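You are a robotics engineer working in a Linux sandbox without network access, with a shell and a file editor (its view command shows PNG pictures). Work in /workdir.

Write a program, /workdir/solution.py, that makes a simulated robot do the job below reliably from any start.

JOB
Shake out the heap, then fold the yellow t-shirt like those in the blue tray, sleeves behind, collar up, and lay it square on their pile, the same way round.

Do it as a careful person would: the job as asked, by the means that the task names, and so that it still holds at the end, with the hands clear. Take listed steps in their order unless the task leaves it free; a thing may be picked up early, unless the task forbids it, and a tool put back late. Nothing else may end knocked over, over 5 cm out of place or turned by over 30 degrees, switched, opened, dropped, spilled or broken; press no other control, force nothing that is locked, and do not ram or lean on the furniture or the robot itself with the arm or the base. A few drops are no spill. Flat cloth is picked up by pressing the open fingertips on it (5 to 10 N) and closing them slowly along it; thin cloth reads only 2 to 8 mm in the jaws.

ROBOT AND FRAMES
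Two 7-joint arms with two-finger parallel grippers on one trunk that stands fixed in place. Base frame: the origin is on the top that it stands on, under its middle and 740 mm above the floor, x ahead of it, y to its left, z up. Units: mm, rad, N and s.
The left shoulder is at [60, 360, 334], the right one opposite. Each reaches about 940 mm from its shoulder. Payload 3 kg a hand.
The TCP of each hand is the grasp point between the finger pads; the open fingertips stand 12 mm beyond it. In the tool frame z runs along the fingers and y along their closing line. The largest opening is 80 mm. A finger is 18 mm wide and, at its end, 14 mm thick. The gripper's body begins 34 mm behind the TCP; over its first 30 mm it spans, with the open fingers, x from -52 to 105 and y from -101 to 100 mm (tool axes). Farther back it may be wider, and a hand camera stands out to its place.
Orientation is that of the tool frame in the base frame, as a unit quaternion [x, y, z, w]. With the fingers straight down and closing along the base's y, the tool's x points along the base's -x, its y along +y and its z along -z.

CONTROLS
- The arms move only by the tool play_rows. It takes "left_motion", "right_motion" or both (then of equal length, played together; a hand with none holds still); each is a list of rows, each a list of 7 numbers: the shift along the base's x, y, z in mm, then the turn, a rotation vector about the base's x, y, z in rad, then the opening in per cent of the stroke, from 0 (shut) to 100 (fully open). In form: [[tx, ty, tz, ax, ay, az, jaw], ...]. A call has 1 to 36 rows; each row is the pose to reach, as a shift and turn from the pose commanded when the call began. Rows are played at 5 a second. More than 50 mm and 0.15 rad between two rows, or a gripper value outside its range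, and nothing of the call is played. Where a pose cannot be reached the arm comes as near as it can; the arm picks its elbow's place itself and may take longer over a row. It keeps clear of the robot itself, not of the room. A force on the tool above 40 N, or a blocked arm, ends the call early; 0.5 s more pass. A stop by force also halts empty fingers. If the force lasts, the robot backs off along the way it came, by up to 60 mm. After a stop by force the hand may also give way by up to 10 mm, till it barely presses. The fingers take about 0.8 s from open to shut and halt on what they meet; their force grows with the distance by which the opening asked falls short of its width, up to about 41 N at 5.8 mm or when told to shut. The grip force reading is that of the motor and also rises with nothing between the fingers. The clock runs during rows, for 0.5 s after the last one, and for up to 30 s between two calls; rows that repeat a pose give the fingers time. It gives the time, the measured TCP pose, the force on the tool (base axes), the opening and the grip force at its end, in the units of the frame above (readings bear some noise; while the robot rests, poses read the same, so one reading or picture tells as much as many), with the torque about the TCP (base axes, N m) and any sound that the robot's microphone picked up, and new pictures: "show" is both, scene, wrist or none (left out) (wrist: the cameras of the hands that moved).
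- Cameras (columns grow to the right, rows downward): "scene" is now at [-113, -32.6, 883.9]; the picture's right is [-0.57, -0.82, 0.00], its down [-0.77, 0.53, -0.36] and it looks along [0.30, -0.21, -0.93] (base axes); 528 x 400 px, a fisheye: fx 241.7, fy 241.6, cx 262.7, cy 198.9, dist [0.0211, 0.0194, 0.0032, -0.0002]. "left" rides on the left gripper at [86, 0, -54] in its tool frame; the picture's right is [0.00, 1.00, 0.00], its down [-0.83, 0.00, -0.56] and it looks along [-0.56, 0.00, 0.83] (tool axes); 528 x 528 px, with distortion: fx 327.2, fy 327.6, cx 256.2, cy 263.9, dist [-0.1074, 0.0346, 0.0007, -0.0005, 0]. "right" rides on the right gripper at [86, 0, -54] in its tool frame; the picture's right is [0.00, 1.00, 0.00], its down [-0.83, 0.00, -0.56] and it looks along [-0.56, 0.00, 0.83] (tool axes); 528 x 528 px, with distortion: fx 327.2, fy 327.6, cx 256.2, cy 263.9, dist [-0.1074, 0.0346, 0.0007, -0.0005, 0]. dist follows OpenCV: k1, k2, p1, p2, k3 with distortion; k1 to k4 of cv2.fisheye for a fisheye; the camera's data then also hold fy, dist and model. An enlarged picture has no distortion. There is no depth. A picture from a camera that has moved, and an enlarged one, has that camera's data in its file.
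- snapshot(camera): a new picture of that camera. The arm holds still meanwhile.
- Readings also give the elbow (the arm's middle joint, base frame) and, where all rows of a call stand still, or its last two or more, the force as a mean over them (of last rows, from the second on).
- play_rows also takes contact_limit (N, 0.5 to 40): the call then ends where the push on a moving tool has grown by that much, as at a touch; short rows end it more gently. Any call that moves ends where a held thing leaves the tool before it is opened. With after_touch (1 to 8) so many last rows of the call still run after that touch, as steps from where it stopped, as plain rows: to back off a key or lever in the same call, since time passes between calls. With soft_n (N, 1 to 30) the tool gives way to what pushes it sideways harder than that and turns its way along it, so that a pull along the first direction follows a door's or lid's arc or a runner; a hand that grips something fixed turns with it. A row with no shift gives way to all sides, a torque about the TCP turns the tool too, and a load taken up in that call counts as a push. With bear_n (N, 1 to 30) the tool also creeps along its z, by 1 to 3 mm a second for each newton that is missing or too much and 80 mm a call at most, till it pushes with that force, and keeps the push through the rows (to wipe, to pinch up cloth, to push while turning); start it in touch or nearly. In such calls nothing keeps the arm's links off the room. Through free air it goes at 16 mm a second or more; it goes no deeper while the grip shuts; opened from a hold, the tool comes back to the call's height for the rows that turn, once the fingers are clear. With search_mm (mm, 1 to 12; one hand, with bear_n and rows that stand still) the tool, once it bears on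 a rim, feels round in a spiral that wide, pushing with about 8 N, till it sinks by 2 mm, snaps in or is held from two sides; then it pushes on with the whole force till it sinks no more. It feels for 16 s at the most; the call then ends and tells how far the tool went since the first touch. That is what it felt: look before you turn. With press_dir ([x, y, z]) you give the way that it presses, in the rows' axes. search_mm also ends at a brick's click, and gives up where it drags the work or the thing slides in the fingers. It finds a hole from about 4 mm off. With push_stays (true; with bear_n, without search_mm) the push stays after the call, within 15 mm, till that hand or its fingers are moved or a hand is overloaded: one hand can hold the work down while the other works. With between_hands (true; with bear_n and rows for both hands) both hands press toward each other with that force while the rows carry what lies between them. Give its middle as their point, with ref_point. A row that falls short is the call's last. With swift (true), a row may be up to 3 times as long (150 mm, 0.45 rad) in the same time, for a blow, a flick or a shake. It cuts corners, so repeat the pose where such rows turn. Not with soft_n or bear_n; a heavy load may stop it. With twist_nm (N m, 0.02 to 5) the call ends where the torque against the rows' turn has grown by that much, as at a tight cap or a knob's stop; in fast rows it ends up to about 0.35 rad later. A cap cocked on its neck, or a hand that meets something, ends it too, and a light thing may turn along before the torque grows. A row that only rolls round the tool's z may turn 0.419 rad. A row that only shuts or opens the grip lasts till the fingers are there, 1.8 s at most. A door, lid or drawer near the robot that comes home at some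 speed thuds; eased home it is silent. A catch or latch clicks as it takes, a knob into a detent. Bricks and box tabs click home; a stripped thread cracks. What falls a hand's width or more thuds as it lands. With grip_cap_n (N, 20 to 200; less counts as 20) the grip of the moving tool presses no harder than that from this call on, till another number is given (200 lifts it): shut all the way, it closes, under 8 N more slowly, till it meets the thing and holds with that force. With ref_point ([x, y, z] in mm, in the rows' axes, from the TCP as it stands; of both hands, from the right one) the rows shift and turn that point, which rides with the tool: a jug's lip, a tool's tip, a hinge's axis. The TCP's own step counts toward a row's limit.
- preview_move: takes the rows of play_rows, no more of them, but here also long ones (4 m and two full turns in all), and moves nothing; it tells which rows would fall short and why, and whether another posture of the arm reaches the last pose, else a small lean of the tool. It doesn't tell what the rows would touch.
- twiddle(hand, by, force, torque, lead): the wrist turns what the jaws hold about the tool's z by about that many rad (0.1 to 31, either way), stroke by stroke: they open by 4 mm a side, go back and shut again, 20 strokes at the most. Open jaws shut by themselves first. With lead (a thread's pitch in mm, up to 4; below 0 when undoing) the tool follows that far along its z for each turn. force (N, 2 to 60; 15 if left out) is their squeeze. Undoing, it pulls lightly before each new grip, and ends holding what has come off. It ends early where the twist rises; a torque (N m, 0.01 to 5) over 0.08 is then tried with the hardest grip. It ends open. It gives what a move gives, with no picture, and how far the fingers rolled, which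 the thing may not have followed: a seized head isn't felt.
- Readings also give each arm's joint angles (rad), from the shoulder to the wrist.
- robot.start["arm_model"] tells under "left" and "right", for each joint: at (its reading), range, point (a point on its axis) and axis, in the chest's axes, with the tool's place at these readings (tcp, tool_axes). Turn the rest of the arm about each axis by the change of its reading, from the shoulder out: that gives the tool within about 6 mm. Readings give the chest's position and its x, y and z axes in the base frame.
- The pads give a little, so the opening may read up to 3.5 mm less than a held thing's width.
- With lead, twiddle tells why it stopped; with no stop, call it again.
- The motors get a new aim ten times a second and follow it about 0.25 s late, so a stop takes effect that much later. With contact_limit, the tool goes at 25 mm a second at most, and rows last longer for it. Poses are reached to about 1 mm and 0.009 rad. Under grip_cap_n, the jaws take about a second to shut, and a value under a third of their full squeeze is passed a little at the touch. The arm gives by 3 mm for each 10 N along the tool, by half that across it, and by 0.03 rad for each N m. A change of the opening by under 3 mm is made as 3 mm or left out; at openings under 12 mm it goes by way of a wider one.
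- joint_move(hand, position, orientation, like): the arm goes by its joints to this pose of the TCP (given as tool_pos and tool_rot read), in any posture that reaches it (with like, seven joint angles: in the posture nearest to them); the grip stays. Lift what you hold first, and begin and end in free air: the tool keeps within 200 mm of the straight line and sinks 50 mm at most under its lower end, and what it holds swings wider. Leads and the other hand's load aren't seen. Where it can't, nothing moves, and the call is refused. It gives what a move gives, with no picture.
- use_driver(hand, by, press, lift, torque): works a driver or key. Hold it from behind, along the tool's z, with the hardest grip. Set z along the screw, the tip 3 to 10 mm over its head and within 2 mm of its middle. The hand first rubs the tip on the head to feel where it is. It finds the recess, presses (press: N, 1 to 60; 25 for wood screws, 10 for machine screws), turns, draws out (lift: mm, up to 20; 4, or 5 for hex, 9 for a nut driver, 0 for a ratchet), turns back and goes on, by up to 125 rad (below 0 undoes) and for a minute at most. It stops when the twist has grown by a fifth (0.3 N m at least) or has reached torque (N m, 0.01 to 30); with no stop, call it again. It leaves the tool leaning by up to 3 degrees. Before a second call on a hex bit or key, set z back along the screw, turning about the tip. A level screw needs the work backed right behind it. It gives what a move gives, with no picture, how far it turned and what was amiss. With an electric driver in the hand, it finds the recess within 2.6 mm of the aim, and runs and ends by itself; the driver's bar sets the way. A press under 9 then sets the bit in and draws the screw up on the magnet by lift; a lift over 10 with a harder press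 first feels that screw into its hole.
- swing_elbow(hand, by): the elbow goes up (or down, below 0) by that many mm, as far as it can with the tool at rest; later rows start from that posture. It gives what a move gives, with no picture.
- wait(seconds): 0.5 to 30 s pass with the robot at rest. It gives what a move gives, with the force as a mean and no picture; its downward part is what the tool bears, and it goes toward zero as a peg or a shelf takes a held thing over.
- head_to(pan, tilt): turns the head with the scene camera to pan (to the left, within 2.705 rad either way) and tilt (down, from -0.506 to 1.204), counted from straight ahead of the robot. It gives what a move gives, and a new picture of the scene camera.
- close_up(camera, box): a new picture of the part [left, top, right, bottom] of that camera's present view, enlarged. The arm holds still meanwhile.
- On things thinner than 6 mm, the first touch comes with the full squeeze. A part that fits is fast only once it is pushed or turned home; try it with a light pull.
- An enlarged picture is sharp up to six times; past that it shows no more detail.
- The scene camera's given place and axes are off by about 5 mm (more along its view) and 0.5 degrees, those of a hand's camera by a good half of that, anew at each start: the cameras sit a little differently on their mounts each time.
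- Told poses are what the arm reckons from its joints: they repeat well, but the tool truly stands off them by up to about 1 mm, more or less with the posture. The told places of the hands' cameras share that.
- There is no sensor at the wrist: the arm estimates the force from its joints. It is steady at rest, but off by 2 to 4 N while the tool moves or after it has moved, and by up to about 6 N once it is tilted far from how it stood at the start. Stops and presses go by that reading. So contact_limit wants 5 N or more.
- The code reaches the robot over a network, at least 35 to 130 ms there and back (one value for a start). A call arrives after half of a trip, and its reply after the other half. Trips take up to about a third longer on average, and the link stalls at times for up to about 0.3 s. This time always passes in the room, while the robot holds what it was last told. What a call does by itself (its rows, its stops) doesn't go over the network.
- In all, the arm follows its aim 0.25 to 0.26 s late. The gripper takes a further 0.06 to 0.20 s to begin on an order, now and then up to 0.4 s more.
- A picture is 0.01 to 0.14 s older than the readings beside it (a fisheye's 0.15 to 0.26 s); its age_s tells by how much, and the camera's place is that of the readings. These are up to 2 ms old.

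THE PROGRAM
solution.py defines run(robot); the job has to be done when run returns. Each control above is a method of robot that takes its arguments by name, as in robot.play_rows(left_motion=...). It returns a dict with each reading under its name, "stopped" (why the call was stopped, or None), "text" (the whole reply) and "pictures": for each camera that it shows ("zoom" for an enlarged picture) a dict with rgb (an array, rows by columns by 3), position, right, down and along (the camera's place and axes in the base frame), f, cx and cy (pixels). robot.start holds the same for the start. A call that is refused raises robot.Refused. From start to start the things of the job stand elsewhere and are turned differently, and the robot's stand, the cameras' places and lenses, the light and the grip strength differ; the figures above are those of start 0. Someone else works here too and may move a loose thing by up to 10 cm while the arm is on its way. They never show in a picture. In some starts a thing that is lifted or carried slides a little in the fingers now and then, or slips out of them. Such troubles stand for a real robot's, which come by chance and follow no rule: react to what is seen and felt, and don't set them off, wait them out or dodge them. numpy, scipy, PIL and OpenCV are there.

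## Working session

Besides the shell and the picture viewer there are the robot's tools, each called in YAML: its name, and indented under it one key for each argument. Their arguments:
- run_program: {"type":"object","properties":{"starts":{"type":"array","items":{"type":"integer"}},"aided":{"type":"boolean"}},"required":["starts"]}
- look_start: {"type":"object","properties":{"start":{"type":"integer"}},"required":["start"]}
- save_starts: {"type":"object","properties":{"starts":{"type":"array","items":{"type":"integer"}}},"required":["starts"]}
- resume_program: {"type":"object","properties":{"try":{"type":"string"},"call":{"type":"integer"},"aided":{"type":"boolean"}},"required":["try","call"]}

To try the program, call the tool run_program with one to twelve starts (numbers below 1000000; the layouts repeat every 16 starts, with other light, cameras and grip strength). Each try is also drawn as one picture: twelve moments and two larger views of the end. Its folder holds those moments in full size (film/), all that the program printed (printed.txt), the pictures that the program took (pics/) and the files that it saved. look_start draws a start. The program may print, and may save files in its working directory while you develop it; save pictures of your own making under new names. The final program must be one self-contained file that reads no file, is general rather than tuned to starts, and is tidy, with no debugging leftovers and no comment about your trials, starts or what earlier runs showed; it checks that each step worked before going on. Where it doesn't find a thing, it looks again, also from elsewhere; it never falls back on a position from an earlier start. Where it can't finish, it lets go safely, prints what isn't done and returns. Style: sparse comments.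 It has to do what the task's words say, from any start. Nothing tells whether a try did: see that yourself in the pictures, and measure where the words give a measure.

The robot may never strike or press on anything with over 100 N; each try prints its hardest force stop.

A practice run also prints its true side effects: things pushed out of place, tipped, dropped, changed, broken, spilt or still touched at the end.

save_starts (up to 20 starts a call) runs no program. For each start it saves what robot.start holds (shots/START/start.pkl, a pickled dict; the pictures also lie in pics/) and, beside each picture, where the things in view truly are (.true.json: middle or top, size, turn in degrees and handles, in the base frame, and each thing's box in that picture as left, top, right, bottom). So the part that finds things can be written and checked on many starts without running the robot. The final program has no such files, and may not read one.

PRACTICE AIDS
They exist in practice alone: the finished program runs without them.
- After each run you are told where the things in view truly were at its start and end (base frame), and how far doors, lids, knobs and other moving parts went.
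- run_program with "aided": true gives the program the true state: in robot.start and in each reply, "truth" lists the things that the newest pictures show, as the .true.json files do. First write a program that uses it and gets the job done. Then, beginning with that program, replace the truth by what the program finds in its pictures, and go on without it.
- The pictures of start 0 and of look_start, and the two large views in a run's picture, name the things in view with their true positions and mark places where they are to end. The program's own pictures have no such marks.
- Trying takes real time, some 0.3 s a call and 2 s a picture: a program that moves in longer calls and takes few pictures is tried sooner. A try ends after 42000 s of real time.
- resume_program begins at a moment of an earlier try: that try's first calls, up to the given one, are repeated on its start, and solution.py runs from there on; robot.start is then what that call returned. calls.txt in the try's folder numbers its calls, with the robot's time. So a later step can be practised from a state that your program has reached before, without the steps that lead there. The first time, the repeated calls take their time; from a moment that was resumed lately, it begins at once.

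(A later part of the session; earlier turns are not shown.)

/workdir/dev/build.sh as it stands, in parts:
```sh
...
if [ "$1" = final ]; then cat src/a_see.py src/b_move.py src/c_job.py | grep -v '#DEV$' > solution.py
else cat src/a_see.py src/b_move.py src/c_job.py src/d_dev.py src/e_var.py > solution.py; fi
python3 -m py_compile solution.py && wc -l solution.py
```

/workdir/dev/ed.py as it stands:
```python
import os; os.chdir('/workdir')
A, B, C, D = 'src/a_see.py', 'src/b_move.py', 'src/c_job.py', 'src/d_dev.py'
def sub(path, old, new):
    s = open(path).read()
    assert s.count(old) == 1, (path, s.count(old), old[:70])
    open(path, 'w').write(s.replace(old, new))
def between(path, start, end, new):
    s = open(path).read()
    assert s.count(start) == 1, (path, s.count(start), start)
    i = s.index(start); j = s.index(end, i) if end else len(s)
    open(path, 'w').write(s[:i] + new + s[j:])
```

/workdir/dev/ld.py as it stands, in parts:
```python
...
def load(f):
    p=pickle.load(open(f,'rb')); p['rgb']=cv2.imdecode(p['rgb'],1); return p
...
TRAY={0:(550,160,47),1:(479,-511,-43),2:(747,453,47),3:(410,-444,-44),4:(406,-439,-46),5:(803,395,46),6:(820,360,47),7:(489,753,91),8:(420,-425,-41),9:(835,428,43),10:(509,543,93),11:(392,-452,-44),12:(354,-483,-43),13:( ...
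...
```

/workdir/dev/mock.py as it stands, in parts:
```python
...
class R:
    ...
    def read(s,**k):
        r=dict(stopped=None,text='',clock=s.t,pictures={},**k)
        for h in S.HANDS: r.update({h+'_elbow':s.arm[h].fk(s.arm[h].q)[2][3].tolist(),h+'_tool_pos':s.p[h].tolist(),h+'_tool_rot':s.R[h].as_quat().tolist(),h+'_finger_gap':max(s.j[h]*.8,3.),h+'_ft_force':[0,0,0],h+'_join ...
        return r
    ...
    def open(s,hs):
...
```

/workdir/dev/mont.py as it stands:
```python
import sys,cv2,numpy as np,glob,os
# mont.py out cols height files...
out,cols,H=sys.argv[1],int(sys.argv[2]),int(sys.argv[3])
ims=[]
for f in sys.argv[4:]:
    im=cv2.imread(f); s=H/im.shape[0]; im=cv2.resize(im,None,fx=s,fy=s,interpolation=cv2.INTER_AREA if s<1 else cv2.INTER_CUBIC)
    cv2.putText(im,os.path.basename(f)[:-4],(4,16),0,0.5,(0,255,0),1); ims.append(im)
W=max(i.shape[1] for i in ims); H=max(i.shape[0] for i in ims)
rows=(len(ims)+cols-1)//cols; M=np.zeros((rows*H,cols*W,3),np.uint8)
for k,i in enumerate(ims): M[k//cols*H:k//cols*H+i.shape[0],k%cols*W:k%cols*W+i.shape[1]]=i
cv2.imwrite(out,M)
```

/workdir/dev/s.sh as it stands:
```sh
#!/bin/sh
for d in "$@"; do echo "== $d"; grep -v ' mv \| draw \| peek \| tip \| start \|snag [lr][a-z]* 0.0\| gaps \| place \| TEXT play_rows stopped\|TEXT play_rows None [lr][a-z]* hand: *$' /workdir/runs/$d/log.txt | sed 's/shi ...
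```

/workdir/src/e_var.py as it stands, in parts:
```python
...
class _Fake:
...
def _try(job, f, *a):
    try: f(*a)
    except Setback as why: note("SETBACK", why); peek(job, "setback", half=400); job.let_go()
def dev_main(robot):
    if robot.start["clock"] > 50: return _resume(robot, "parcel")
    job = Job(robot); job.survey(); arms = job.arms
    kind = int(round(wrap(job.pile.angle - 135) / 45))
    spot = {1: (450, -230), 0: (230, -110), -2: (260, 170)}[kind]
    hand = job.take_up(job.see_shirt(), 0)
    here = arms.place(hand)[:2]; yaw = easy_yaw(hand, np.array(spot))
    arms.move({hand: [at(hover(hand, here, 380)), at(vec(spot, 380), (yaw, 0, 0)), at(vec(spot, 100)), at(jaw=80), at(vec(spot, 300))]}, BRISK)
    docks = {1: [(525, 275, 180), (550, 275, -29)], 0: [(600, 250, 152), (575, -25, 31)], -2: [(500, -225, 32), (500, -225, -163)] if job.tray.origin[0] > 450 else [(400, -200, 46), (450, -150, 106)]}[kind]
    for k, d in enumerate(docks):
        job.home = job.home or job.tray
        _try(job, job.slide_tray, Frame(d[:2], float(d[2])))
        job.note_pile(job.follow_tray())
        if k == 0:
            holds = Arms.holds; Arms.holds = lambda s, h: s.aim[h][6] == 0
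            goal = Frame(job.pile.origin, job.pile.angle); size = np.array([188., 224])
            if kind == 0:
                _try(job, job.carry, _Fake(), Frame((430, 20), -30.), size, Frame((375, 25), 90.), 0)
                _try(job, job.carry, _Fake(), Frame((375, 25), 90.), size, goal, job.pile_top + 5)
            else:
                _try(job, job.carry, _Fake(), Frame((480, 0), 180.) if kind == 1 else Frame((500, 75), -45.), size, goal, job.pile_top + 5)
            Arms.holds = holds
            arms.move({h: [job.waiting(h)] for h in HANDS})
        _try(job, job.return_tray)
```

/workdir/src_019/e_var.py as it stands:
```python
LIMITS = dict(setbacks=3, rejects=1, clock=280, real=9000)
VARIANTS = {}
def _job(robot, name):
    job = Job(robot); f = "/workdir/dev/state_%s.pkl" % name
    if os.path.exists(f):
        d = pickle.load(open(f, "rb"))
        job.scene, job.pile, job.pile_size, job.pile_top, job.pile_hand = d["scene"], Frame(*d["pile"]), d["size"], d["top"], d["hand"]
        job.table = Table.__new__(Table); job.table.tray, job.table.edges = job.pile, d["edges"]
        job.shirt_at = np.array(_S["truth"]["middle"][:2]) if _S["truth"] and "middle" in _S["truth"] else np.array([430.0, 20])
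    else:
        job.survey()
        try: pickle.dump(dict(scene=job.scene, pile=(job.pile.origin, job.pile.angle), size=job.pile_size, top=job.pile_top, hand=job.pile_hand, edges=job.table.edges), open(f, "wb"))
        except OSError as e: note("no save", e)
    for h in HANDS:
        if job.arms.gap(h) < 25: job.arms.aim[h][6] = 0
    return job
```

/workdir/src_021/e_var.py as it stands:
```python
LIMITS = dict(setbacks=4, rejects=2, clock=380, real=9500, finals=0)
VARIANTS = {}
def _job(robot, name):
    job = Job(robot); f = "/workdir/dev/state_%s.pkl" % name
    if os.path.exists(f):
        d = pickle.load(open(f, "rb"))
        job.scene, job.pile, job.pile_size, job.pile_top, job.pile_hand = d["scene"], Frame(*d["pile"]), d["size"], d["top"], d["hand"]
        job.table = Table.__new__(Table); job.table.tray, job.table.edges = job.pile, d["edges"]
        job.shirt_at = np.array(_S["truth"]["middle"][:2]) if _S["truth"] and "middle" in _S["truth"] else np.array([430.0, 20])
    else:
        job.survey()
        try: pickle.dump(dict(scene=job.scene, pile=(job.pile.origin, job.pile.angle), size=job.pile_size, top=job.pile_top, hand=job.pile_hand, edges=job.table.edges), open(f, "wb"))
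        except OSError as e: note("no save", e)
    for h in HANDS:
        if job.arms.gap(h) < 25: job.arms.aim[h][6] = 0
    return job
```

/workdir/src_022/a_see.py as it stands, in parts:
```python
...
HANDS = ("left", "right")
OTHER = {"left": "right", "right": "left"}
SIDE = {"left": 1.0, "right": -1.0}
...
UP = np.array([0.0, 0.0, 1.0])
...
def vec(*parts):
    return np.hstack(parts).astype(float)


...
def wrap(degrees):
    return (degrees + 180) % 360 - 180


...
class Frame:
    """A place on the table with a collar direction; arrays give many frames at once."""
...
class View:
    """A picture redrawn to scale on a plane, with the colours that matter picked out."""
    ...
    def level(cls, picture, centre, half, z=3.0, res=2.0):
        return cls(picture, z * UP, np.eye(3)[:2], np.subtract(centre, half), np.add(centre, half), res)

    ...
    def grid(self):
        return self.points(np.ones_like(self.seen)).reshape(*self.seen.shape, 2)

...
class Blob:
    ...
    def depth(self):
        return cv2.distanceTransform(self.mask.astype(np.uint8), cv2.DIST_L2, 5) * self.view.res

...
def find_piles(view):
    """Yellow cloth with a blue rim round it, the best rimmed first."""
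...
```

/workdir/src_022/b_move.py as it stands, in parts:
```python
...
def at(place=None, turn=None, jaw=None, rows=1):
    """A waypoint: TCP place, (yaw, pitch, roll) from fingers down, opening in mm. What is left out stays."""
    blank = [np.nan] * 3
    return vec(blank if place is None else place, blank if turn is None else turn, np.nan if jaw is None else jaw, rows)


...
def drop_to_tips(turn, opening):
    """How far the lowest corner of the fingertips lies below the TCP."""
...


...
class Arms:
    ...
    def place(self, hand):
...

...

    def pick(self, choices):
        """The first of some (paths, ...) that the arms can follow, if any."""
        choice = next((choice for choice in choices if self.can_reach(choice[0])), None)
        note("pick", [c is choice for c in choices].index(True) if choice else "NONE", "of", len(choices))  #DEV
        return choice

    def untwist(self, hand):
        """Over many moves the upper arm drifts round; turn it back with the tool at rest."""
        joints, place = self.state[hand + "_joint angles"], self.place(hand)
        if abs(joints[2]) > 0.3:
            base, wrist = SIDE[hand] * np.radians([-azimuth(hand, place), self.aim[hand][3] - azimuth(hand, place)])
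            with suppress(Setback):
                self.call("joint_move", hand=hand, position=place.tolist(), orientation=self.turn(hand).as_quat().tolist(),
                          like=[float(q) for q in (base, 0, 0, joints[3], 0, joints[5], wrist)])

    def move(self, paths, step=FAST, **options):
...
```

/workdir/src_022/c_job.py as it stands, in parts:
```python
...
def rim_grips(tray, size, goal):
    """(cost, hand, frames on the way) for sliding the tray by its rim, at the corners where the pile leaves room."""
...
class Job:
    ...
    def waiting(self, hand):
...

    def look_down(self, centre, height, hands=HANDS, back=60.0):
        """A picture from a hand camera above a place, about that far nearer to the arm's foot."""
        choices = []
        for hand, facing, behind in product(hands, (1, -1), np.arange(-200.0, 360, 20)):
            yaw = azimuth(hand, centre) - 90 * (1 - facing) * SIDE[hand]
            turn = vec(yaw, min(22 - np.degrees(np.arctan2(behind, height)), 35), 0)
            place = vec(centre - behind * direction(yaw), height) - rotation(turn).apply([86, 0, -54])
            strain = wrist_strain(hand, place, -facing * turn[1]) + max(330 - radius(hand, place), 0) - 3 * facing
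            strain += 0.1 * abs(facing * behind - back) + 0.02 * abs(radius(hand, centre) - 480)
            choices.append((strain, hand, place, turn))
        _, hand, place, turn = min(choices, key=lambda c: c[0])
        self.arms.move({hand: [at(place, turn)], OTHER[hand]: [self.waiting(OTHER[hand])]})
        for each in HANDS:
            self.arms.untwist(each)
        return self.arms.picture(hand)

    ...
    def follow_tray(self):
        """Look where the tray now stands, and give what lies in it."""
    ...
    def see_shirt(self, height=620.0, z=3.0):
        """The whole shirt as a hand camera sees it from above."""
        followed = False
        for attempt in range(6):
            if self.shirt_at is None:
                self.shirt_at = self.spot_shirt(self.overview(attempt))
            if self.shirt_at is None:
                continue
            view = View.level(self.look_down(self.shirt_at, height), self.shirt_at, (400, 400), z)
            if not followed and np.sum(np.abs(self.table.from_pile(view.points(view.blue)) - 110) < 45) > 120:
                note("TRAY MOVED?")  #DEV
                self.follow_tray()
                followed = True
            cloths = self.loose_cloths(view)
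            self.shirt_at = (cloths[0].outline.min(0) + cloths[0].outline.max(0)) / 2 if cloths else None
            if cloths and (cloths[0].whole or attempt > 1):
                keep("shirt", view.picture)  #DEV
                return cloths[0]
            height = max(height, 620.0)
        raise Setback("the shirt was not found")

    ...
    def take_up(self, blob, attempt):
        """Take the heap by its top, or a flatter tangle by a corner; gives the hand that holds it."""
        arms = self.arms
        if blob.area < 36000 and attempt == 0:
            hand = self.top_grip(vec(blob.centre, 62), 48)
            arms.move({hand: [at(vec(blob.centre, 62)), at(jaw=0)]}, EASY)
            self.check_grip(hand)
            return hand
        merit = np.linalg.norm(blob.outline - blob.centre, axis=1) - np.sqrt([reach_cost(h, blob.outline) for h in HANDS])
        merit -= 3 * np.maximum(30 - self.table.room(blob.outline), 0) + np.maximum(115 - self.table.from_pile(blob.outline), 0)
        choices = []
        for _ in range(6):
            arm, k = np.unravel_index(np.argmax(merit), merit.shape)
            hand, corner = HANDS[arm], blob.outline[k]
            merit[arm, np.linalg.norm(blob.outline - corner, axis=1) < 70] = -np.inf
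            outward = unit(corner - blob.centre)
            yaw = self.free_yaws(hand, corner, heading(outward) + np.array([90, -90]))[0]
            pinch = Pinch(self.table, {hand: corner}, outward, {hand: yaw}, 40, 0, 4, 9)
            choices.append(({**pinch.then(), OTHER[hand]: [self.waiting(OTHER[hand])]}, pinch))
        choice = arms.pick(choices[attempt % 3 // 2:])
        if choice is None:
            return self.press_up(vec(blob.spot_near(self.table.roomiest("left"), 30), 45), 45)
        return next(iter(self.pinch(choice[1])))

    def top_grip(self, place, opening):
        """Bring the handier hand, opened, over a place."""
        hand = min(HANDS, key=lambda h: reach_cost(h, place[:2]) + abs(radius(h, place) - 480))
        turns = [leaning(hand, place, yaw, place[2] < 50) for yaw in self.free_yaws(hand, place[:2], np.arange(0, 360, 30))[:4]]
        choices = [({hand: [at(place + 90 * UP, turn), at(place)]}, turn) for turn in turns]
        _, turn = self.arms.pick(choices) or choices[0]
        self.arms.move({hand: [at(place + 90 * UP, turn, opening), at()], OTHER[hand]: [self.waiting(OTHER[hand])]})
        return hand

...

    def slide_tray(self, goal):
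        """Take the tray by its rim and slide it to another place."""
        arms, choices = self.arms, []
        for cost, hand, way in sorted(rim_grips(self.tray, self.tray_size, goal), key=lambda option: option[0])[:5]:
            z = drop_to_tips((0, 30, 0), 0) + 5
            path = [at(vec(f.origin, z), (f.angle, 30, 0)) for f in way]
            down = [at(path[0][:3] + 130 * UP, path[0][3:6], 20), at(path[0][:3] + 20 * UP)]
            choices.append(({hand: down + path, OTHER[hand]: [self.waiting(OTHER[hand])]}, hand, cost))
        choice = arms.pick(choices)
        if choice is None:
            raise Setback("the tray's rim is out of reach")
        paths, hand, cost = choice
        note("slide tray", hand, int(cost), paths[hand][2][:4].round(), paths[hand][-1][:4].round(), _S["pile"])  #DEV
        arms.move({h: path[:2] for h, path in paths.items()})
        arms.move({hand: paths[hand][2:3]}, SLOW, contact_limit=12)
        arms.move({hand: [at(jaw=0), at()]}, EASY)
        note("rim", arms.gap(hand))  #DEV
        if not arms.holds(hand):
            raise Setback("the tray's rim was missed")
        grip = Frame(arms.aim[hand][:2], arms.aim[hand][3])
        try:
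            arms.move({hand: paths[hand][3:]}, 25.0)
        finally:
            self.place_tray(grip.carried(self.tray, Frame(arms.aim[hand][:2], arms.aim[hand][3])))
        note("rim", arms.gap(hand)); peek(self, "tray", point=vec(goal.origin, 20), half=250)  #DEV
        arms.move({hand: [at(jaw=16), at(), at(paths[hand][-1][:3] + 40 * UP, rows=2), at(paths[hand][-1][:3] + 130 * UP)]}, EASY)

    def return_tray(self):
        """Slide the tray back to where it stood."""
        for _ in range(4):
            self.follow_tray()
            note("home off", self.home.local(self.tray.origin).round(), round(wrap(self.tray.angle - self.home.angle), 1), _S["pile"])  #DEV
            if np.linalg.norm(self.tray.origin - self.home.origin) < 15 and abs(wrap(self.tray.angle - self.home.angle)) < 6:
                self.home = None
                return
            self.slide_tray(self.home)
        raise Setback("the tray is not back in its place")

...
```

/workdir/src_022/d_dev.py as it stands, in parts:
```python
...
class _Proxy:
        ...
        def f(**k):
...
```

```bash
cd /workdir; for s in 1 2 3 5 7 9 10 12; do echo "== $s"; grep -v ' mv \| draw \| peek \| start \| gaps \| pick 0\| top \| edges' runs/022_start$s/log.txt | sed 's/^\[\([0-9]*\) [0-9]*s\]/\1:/; s/\[(.*//; s/(.err.*//' | cut -c1-200 | tail -32| tr '\n' '|' | tr -s ' '; echo; done
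```

```text
== 1
7: pile [ 484. -512.] 47 [184. 223.] 1 |16: slide tray right 0 [ 446. -680. 20. -44.] [ 426. -380. 20. -58.] |19: rim 2.7|20: rim 2.7|25: tray [ 501. -220.] 32 [231. 292.] moved [-4. 3.] 0.1|25: pile [ 504. -221.] 33 [183. 222.] 0 |40: tray [ 501. -220.] 32 [231. 292.] moved [0. 0.] 0.1|40: home off [-186. 226.] -14.1 |41: slide tray right 0 [ 427. -375. 20. -58.] [ 446. -680. 20. -44.] |44: rim 2.7|45: rim 2.7|50: tray [ 482. -512.] 46 [232. 292.] moved [2. 2.] 0.1|50: home off [2. 2.] 0.1 |51: slide tray right 0 [ 449. -680. 20. -44.] [611. -95. 20. 107.] |54: rim 2.7|55: rim 2.7|59: tray [ 508. -229.] -163 [232. 292.] moved [-6. -6.] 0.1|59: pile [ 505. -226.] -161 [183. 224.] -1 |61: tray [ 508. -229.] -163 [232. 292.] moved [ 0. -0.] 0.0|61: home off [-177. 223.] 150.8 |62: slide tray right 0 [619. -98. 20. 107.] [ 449. -680. 20. -44.] |65: rim 2.7|66: rim 2.9|70: tray [ 486. -516.] 47 [231. 292.] moved [5. 0.] 0.4|70: home off [5. 0.] 0.4 |70: END|
== 2
16: slide tray left 0 [ 787. 283. 20. -134.] [ 684. 103. 20. -118.] |19: rim 2.6|20: rim 2.6|24: tray [600. 251.] 151 [230. 290.] moved [1. 1.] -0.5|24: pile [599. 256.] 153 [182. 223.] -1 |35: TEXT preview_move None left hand would fall short: row 4, 9, 10, 11, 12, 13, 14, 15, 16, 17, 18 (row 4: the arm would meet the other arm; short by 9.0 mm and 0.192 rad; another posture of the ar|35: pick NONE of 1|35: SETBACK the folded shirt cannot be carried there|44: tray [599. 251.] 151 [229. 290.] moved [-1. 0.] -0.1|44: home off [-245. -32.] 15.9 |45: slide tray left 0 [ 682. 103. 20. -119.] [ 787. 283. 20. -134.] |48: rim 2.6|49: rim 2.6|54: tray [751. 448.] 136 [229. 289.] moved [ 2. -2.] 0.4|54: home off [ 2. -2.] 0.4 |55: slide tray left 595 [ 791. 283. 20. -134.] [ 406. -21. 20. -239.] |58: rim 2.6|59: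 rim 2.6|61: TEXT play_rows None heard: thud, thud|77: Traceback (most recent call last):| File "solution.py", line 1616, in run| try: globals().get("dev_main", _run)(_Proxy(robot)); note("END")| ~~~~~~~~~~~~~~~~~~~~~~~~~~~~~~~^^^^^^^^^^^^^^^| File "solution.py", line 1643, in dev_main| job.note_pile(job.follow_tray())| ~~~~~~~~~~~~~~~^^| File "solution.py", line 905, in follow_tray| pile = self.seek_pile()| File "solution.py", line 872, in seek_pile| raise Setback("the tray with the pile was not found")|<run_path>.Setback: the tray with the pile was not found||
== 3
7: pile [ 408. -441.] 47 [182. 223.] 0 |17: slide tray right 71 [ 368. -605. 20. -45.] [ 366. -365. 20. -44.] |20: rim 2.7|21: rim 2.7|27: tray [ 402. -201.] 45 [228. 287.] moved [2. 1.] -0.6|27: pile [ 406. -201.] 47 [182. 222.] -1 |42: tray [ 401. -201.] 45 [228. 287.] moved [-0. -0.] 0.0|42: home off [-171. 168.] 0.2 |43: slide tray right 73 [ 366. -365. 20. -45.] [ 368. -605. 20. -45.] |46: rim 2.7|47: rim 2.7|52: tray [ 405. -438.] 46 [228. 287.] moved [-1. 3.] 0.3|52: home off [-1. 3.] 0.3 |53: slide tray right 0 [ 370. -603. 20. -44.] [ 576. -262. 20. 16.] |56: rim 2.7|57: rim 2.7|61: tray [ 448. -147.] 106 [228. 287.] moved [-1. 3.] 0.4|61: pile [ 452. -143.] 108 [182. 222.] 0 |63: tray [ 448. -147.] 106 [228. 287.] moved [-0. 0.] 0.0|63: home off [-173. 237.] 60.9 |64: slide tray right 0 [ 574. -258. 20. 16.] [ 370. -603. 20. -44.] |67: rim 2.7|68: rim 2.7|72: tray [ 407. -436.] 45 [227. 286.] moved [-0. 3.] -0.5|72: home off [-0. 3.] -0.5 |72: END|
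== 5
7: pile [810. 391.] 136 [183. 221.] 0 |16: slide tray left 0 [ 846. 224. 20. -135.] [ 683. 105. 20. -118.] |19: rim 2.8|20: rim 2.8|24: tray [598. 253.] 151 [227. 286.] moved [2. 3.] -1.3|24: pile [599. 257.] 152 [183. 223.] -1 |35: TEXT preview_move None left hand would fall short: row 4, 9, 10, 11, 12, 13, 14 (row 4: the arm would meet the other arm; short by 9.0 mm and 0.192 rad; another posture of the arm reaches the la|35: pick NONE of 1|35: SETBACK the folded shirt cannot be carried there|44: tray [598. 254.] 151 [227. 286.] moved [0. 0.] 0.2|44: home off [-244. 55.] 15.9 |45: slide tray left 0 [ 678. 107. 20. -119.] [ 846. 224. 20. -135.] |48: rim 2.8|49: rim 2.8|54: tray [810. 387.] 136 [227. 286.] moved [ 1. -1.] 0.9|54: home off [ 1. -1.] 0.9 |55: slide tray left 608 [ 850. 225. 20. -134.] [ 408. -22. 20. -239.] |58: rim 2.8|59: rim 2.8|65: tray [575. -24.] 30 [228. 288.] moved [-1. 0.] -0.6|65: pile [577. -25.] 32 [183. 221.] -2 |67: tray [575. -24.] 30 [227. 288.] moved [0. 0.] -0.1|67: home off [-459. -117.] -105.6 |68: TEXT preview_move None left hand would fall short: row 16, 17 (row 16: the arm would meet the robot's body; short by 3.0 mm and 0.314 rad; another posture of the arm reaches the last pose)|69: TEXT preview_move None left hand would fall short: row 16 (row 16: the arm is stretched; short by 84.0 mm and 0.244 rad; no clear posture reaches the last pose from here)|70: TEXT preview_move None right hand would fall short: row 14, 15 (row 14: the arm is stretched; short by 20.0 mm and 0.052 rad; no clear posture reaches the last pose from here)|71: TEXT preview_move None left hand would fall short: row 8, 9, 10, 11, 12, 13, 14, 15 (row 8: the arm is stretched; short by 76.0 mm and 0.244 rad; no clear posture reaches the last pose from here|72: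 TEXT preview_move None left hand would fall short: row 12, 13, 14, 15, 16 (row 12: the arm is stretched; short by 78.0 mm and 0.192 rad; no clear posture reaches the last pose from here)|72: pick NONE of 5|72: SETBACK the tray's rim is out of reach|77: END|
== 7
6: pile [494. 751.] -180 [182. 220.] 1 |14: TEXT play_rows None left hand out of reach, approached as far as the arm can: row 16 (row 16: the arm would meet the other arm; short by 8.0 mm and 0.017 rad)|15: TEXT play_rows None left hand out of reach, approached as far as the arm can: row 1 (row 1: the arm would meet the other arm; short by 47.0 mm and 0.0 rad)|15: Traceback (most recent call last):| File "solution.py", line 1616, in run| try: globals().get("dev_main", _run)(_Proxy(robot)); note("END")| ~~~~~~~~~~~~~~~~~~~~~~~~~~~~~~~^^^^^^^^^^^^^^^| File "solution.py", line 1638, in dev_main| arms.move({hand: [at(hover(hand, here, 380)), at(vec(spot, 380), (yaw, 0, 0)), at(vec(spot, 100)), at(jaw=80), at(vec(spot, 300))]}, BRISK)| ~~~~~~~~~^^^^^^^^^^^^^^^^^^^^^^^^^^^^^^^^^^^^^^^^^^^^^^^^^^^^^^^^^^^^^^^^^^^^^^^^^^^^^^^^^^^^^^^^^^^^^^^^^^^^^^^^^^^^^^^^^^^^^^^^^^^^^^^^^^| File "solution.py", line 638, in move| played = self.play({hand: p[:count] for hand, p in poses.items()}, options)| File "solution.py", line 669, in play| raise Setback("a pose was out of reach")|<run_path>.Setback: a pose was out of reach||
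== 9
7: pile [833. 428.] 133 [183. 222.] 0 |16: slide tray left 0 [ 858. 257. 20. -139.] [ 684. 104. 20. -118.] |19: rim 2.7|20: rim 2.7|24: tray [603. 251.] 151 [228. 288.] moved [ 2. -2.] -1.1|24: pile [603. 255.] 153 [182. 223.] -1 |35: TEXT preview_move None left hand would fall short: row 4, 9, 10, 11, 12, 13, 14, 15, 16, 17, 18 (row 4: the arm would meet the other arm; short by 10.0 mm and 0.227 rad; another posture of the a|35: pick NONE of 1|35: SETBACK the folded shirt cannot be carried there|44: tray [603. 251.] 151 [228. 288.] moved [ 0. -0.] -0.0|44: home off [-285. 21.] 19.4 |45: slide tray left 0 [ 684. 103. 20. -119.] [ 858. 257. 20. -139.] |48: rim 2.7|49: rim 2.7|54: tray [828. 427.] 132 [228. 288.] moved [-0. 5.] 0.6|54: home off [-0. 5.] 0.6 |55: slide tray left 600 [ 856. 261. 20. -138.] [ 406. -21. 20. -239.] |58: rim 2.7|59: rim 2.7|65: tray [584. -20.] 31 [228. 289.] moved [ 1. 10.] 0.2|65: pile [586. -22.] 33 [183. 220.] -1 |67: tray [584. -20.] 31 [228. 289.] moved [0. 0.] -0.0|67: home off [-480. -169.] -100.8 |68: TEXT preview_move None left hand would fall short: row 15, 16 (row 15: the arm would meet the robot's body; short by 3.0 mm and 0.367 rad; another posture of the arm reaches the last pose)|69: TEXT preview_move None left hand would fall short: row 16 (row 16: the arm is stretched; short by 73.0 mm and 0.192 rad; no clear posture reaches the last pose from here)|70: TEXT preview_move None right hand would fall short: row 14, 15 (row 14: the arm is stretched; short by 47.0 mm and 0.122 rad; no clear posture reaches the last pose from here)|71: TEXT preview_move None left hand would fall short: row 12, 13, 14, 15, 16 (row 12: the arm is stretched; short by 73.0 mm and 0.157 rad; no clear posture reaches the last pose from here)|72: TEXT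 preview_move None left hand would fall short: row 6, 7, 8, 9, 10, 11, 12, 13, 14, 15 (row 6: the arm is stretched; short by 25.0 mm and 0.0 rad; no clear posture reaches the last pose from |72: pick NONE of 5|72: SETBACK the tray's rim is out of reach|77: END|
== 10
6: pile [510. 543.] -177 [183. 221.] 0 |14: Traceback (most recent call last):| File "solution.py", line 1616, in run| try: globals().get("dev_main", _run)(_Proxy(robot)); note("END")| ~~~~~~~~~~~~~~~~~~~~~~~~~~~~~~~^^^^^^^^^^^^^^^| File "solution.py", line 1638, in dev_main| arms.move({hand: [at(hover(hand, here, 380)), at(vec(spot, 380), (yaw, 0, 0)), at(vec(spot, 100)), at(jaw=80), at(vec(spot, 300))]}, BRISK)| ~~~~~~~~~^^^^^^^^^^^^^^^^^^^^^^^^^^^^^^^^^^^^^^^^^^^^^^^^^^^^^^^^^^^^^^^^^^^^^^^^^^^^^^^^^^^^^^^^^^^^^^^^^^^^^^^^^^^^^^^^^^^^^^^^^^^^^^^^^^| File "solution.py", line 631, in move| return self.move_in_turn(paths, step)| ~~~~~~~~~~~~~~~~~^^^^^^^^^^^^^| File "solution.py", line 649, in move_in_turn| raise Setback("the hands would meet")|<run_path>.Setback: the hands would meet||
== 12
9: pile [ 354. -479.] 46 [184. 223.] 1 |19: slide tray right 72 [ 314. -642. 20. -44.] [ 366. -364. 20. -44.] |22: rim 2.9|23: rim 2.9|28: tray [ 402. -200.] 46 [227. 287.] moved [1. 1.] 0.3|28: pile [ 406. -200.] 48 [183. 224.] 0 |43: tray [ 402. -200.] 46 [227. 287.] moved [-0. 0.] 0.0|43: home off [-158. 236.] 0.7 |44: slide tray right 63 [ 368. -364. 20. -44.] [ 314. -642. 20. -44.] |47: rim 2.9|48: rim 2.9|53: tray [ 352. -475.] 46 [227. 286.] moved [-1. 4.] 0.4|53: home off [-1. 4.] 0.4 |54: slide tray right 0 [ 317. -639. 20. -44.] [ 575. -262. 20. 16.] |57: rim 2.9|58: rim 2.9|63: tray [ 449. -146.] 106 [228. 286.] moved [0. 4.] 0.4|63: pile [ 453. -142.] 108 [183. 224.] -1 |65: tray [ 449. -146.] 106 [227. 286.]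 moved [0. 1.] 0.1|65: home off [-159. 305.] 60.5 |66: slide tray right 0 [ 575. -256. 20. 16.] [ 317. -639. 20. -44.] |69: rim 2.9|70: rim 2.9|75: tray [ 354. -471.] 46 [227. 286.] moved [-1. 4.] 0.0|75: home off [-1. 4.] 0.0 |75: END|
```

```bash
cd /workdir
PYTHONPATH=dev python3 - <<'E'
from ed import *
s=open(C).read()
s=s.replace('self.arms.pick(','self.pick(').replace('arms.pick(','self.pick(')
open(C,'w').write(s)
sub(C,'''    def look_down(self''','''    def pick(self, choices):
        """The first choice that the arms can follow, from where they are or else, if empty, from their waiting places."""
        choice = self.arms.pick(choices)
        if choices and not choice and not any(map(self.arms.holds, HANDS)):
            self.arms.move({h: [self.waiting(h)] for h in HANDS})
            for hand in HANDS:
                self.arms.untwist(hand, 0.1)
            choice = self.arms.pick(choices)
        return choice

    def look_down(self''')
sub(B,'def untwist(self, hand):','def untwist(self, hand, drift=0.3):')
sub(B,'abs(joints[2]) > 0.3','abs(joints[2]) > drift')
sub(C,'''    def slide_tray(self, goal):
        """Take the tray by its rim and slide it to another place."""
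        arms, choices = self.arms, []
        for cost, hand, way in sorted(rim_grips(self.tray, self.tray_size, goal), key=lambda option: option[0])[:5]:
            z = drop_to_tips((0, 30, 0), 0) + 5
            path = [at(vec(f.origin, z), (f.angle, 30, 0)) for f in way]
            down = [at(path[0][:3] + 130 * UP, path[0][3:6], 20), at(path[0][:3] + 20 * UP)]
            choices.append(({hand: down + path, OTHER[hand]: [self.waiting(OTHER[hand])]}, hand, cost))
''','''    def slide_tray(self, goal):
        """Take the tray by its rim and slide it to another place, or as far towards it as one grip allows."""
        arms, choices = self.arms, []
        grips = sorted(rim_grips(self.tray, self.tray_size, goal), key=lambda option: option[0])
        for count, (cost, hand, way) in [*product((9, 7), grips[:3]), *product((5, 3), grips[:5])]:
            path = [at(vec(f.origin, drop_to_tips((0, 30, 0), 0) + 5), (f.angle, 30, 0)) for f in way[:count]]
            down = [at(path[0][:3] + 130 * UP, path[0][3:6], 20), at(path[0][:3] + 20 * UP)]
            choices.append(({hand: down + path, OTHER[hand]: [self.waiting(OTHER[hand])]}, hand, cost))
''')
sub(C,'''        for _ in range(4):
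            self.follow_tray()
''','''        for attempt in range(6):
            self.follow_tray()
            slack = 12 + 5 * min(attempt + 2 * self.misses, 5)
''')
sub(C,'''< 15 and abs(wrap(self.tray.angle - self.home.angle)) < 6:''','''< slack and abs(wrap(self.tray.angle - self.home.angle)) < slack / 3:''')
s=open('src/e_var.py').read()
s=s.replace('1: (450, -230)','1: (380, -120)').replace('hand = job.take_up(job.see_shirt(), 0)','hand = job.take_up(job.see_shirt(), 0); arms.move({OTHER[hand]: [at((450, 650 * SIDE[OTHER[hand]], 450))]})').replace('(575, -25, 31)]','(575, 50, 31)]')
s=s.replace('''                _try(job, job.carry, _Fake(), Frame((375, 25), 90.), size, goal''','''                job.look_down(np.array([375., 25]), 450)
                _try(job, job.carry, _Fake(), Frame((375, 25), 90.), size, goal''')
open('src/e_var.py','w').write(s)
E
dev/build.sh; grep -n "time" runs/021_start61/calls.txt | head -3; sed -n '99,101p' runs/021_start61/calls.txt | cut -c1-150
```

```text
1666 solution.py
99 163.8 s joint_move
100 163.9 s snapshot
101 164.2 s preview_move
```

resume_program:
  try: "021_start61"
  call: 100
  aided: true

```text
start 61: the program ran to its end; ended at 249 s after 56 calls; force stops 0; side effects: none; picture: runs/023_start61/film.png
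truly, at the start (base frame, mm): yellow t-shirt middle [348.0, 249.0, 31.0], its own corners (two of the hem, then the upper outer ends) [[314.0, 275.0, 2.0], [373.0, 268.0, 1.0], [433.0, 285.0, 1.0], [302.0, 210.0, 1.0]], the middle of its top edge [405.0, 236.0, 22.0], 20% lying open; folded yellow t-shirt middle [525.0, 535.0, 35.0], turned 89.0 degrees; folded yellow t-shirt middle [515.0, 533.0, 14.0], turned 87.0 degrees; shirt tray middle [528.0, 531.0, 6.0], turned 88.0 degrees
truly, at the end (base frame, mm): yellow t-shirt middle [530.0, 536.0, 60.0], its own corners (two of the hem, then the upper outer ends) [[455.0, 485.0, 54.0], [461.0, 564.0, 56.0], [497.0, 527.0, 50.0], [489.0, 575.0, 70.0]], the middle of its top edge [416.0, 539.0, 48.0], 27% lying open; folded yellow t-shirt middle [523.0, 536.0, 35.0], turned 91.0 degrees; folded yellow t-shirt middle [514.0, 532.0, 14.0], turned 88.0 degrees; shirt tray middle [529.0, 530.0, 6.0], turned 89.0 degrees
quit
```

```bash
cd /workdir; cat > dev/l.sh <<'E'
#!/bin/sh
for d in "$@"; do echo "== $d"; grep -v ' mv \| draw \| peek \| start \| pick 0\| top \| edges\| tip \|snag [lr][a-z]* 0.0\| rim 2\| place \| tray \[' /workdir/runs/$d/log.txt | sed 's/^\[\([0-9]*\) [0-9]*s\]/\1:/; s/ \[([0-9]*, -*[0-9]*, 35,.*//; s/ \[([0-9]*, -*[0-9]*, 14,.*//; s/(.err.*//;s/shirt area/A/; s/SETBACK/SB/; s/the force on the tool passed.*/FORCE/; s/TEXT play_rows None \([lr]\)[a-z]* hand out of reach, approached as far as the arm can: row [0-9]* /\1 /; s/TEXT preview_move None \([lr]\)[a-z]* hand would fall short: [^(]*/PV \1 /' | cut -c1-${W:-170} | tail -${N:-60} | tr '\n' '|' | tr -s ' '; echo; done
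E
chmod +x dev/l.sh; W=260 dev/l.sh 023_start61; ls runs/023_start61/*.png; python3 dev/mont.py view/m.png 5 330 runs/023_start61/d*.png
```

```text
== 023_start61
7: pile [531. 534.] -180 [182. 224.] -1 |11: pile [532. 534.] -180 [183. 223.] -1 |14: parcel [191. 229.] 0.88 [ 6. -18.] at [549. -40.] -47 2436|14: plans [(11635, (375, 25, 88), (550, 300, 163)), (4638, None, (600, 250, -31))]|15: slide tray left 0 [671. 438. 20. -92.] [527. 399. 20. 58.]|24: pile [605. 244.] -31 [184. 223.] 0 |27: parcel [191. 229.] 0.88 [ 6. -18.] at [549. -39.] -47 2496|27: plans [(14271, (325, 0, -76), (625, -150, -151)), (2226, None, None)]|31: gaps [7.0, 8.2]|40: home off [-281. -82.] 149.9|41: slide tray left 0 [533. 395. 20. 58.] [671. 438. 20. -92.]|50: home off [-1. -1.] 0.9|54: FINAL middle [ 3. 12.] grown [15. 17.] off [-2. -1.] skew -71 motif 1865.25|56: square False|56: QUIT|
runs/023_start61/d01_parcel.png
runs/023_start61/d02_tray.png
runs/023_start61/d03_parcel.png
runs/023_start61/d04_carry.png
runs/023_start61/d05_carry.png
runs/023_start61/d06_tray.png
runs/023_start61/d07_final.png
runs/023_start61/d08_final.png
runs/023_start61/film.png
```

View /workdir/view/m.png

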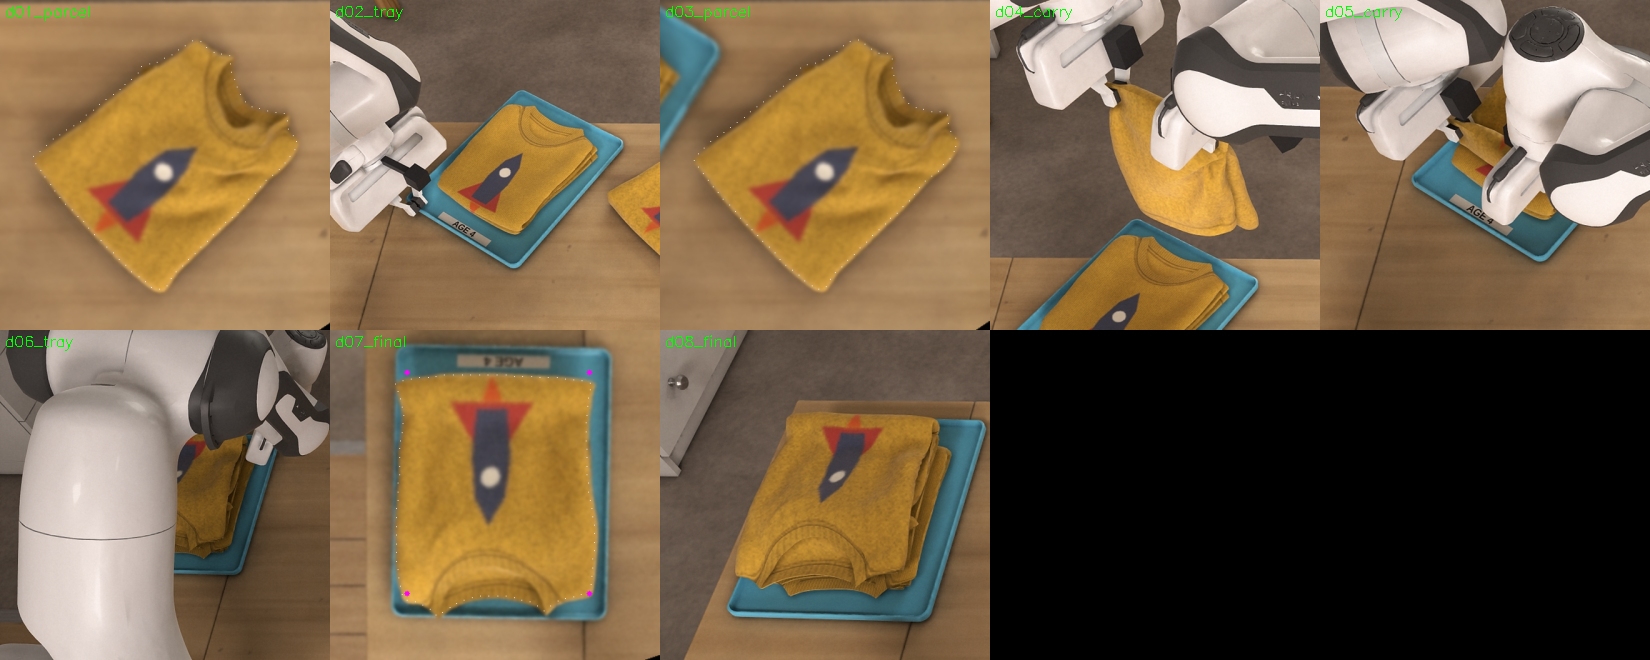

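```bash
cd /workdir; grep "final height" runs/023_start61/log.txt | cut -c1-330; cat > dev/t9.py <<'E'
from ld import *
ims=[]
fs=[sorted(glob.glob(d+'/k*_pile.pkl'))[0] for d in sorted(glob.glob('/workdir/runs/021_*'))]+sorted(glob.glob('/workdir/runs/023_start61/k*_pile.pkl'))[-2:]
for f in fs:
    st=int(re.search(r'start(\d+)',f)[1]); T=TRAY[st%16]
    b=S.find_piles(S.View.level(load(f),np.array(T[:2],float),(320,320),24,1.5))[0]; v=b.view
    r,g,bl=np.moveaxis(v.rgb,-1,0); inner=b.depth()>12; Y=np.median(v.rgb[inner&v.yellow],0)
    m=inner&(bl>0.8*g)&(g<0.8*Y[1]); m=cv2.erode(m.astype(np.uint8),np.ones((5,5)))>0; N=np.median(v.rgb[m],0)
    R=np.median(v.rgb[inner&v.red],0); out=v.seen&(np.abs(np.linalg.norm(v.grid()-T[:2],axis=-1)-200)<10)&~v.yellow&~v.blue; W=np.median(v.rgb[out],0)
    q=lambda c:'%s r/g %.2f b/g %.2f'%(c.astype(int),c[0]/c[1],c[2]/c[1])
    print(st,'Y',q(Y),'N',q(N),'R',q(R),'W',q(W))
E
cd dev; python3 t9.py
```

```text
[54 246s] final height 66.13618323863678 TRUE centre [-0. -7.] corners [[-92, -95], [88, -96], [91, 107], [-91, 104]] neck [  5. 107.] top 82.0 piles [(523, 536, 35, 91), (514, 532, 14, 88), (529, 530, 6, 89)]
48 Y [194 149  59] r/g 1.30 b/g 0.40 N [75 76 93] r/g 1.00 b/g 1.23 R [173  69  57] r/g 2.50 b/g 0.83 W [168 134  97] r/g 1.25 b/g 0.72
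49 Y [170 147  68] r/g 1.15 b/g 0.46 N [ 65  75 105] r/g 0.87 b/g 1.40 R [152  68  67] r/g 2.24 b/g 0.99 W [166 154 125] r/g 1.08 b/g 0.82
50 Y [166 129  51] r/g 1.29 b/g 0.40 N [65 67 85] r/g 0.96 b/g 1.26 R [158  62  54] r/g 2.53 b/g 0.87 W [154 130 103] r/g 1.19 b/g 0.79
51 Y [186 153  64] r/g 1.21 b/g 0.42 N [ 73  79 102] r/g 0.92 b/g 1.29 R [170  73  65] r/g 2.33 b/g 0.89 W [164 142 108] r/g 1.15 b/g 0.76
52 Y [218 172  68] r/g 1.26 b/g 0.40 N [ 86  90 109] r/g 0.96 b/g 1.22 R [196  82  69] r/g 2.39 b/g 0.85 W [200 168 122] r/g 1.19 b/g 0.73
53 Y [142 109  43] r/g 1.31 b/g 0.40 N [54 55 72] r/g 0.97 b/g 1.29 R [130  50  44] r/g 2.57 b/g 0.89 W [133 109  89] r/g 1.21 b/g 0.81
55 Y [178 140  55] r/g 1.27 b/g 0.40 N [70 72 90] r/g 0.96 b/g 1.24 R [161  67  57] r/g 2.38 b/g 0.84 W [160 134  98] r/g 1.20 b/g 0.73
57 Y [186 136  51] r/g 1.36 b/g 0.37 N [74 71 84] r/g 1.04 b/g 1.18 R [170  66  52] r/g 2.57 b/g 0.80 W [158 123  92] r/g 1.29 b/g 0.75
58 Y [190 141  54] r/g 1.35 b/g 0.38 N [78 75 90] r/g 1.04 b/g 1.19 R [186  72  59] r/g 2.57 b/g 0.81 W [176 140 105] r/g 1.26 b/g 0.75
60 Y [179 141  56] r/g 1.27 b/g 0.40 N [70 73 93] r/g 0.96 b/g 1.26 R [168  69  60] r/g 2.43 b/g 0.87 W [149 123 101] r/g 1.21 b/g 0.82
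61 Y [179 132  49] r/g 1.36 b/g 0.37 N [69 67 78] r/g 1.03 b/g 1.16 R [158  61  47] r/g 2.55 b/g 0.76 W [145 111  81] r/g 1.31 b/g 0.73
63 Y [175 140  60] r/g 1.24 b/g 0.43 N [68 73 95] r/g 0.93 b/g 1.30 R [161  68  59] r/g 2.37 b/g 0.88 W [146 123  99] r/g 1.18 b/g 0.81
61 Y [183 133  50] r/g 1.37 b/g 0.37 N [67 66 75] r/g 1.03 b/g 1.14 R [175  70  51] r/g 2.49 b/g 0.73 W [157 122  85] r/g 1.29 b/g 0.70
61 Y [193 141  53] r/g 1.36 b/g 0.38 N [72 70 80] r/g 1.03 b/g 1.14 R [184  76  55] r/g 2.41 b/g 0.73 W [164 127  92] r/g 1.29 b/g 0.72
```

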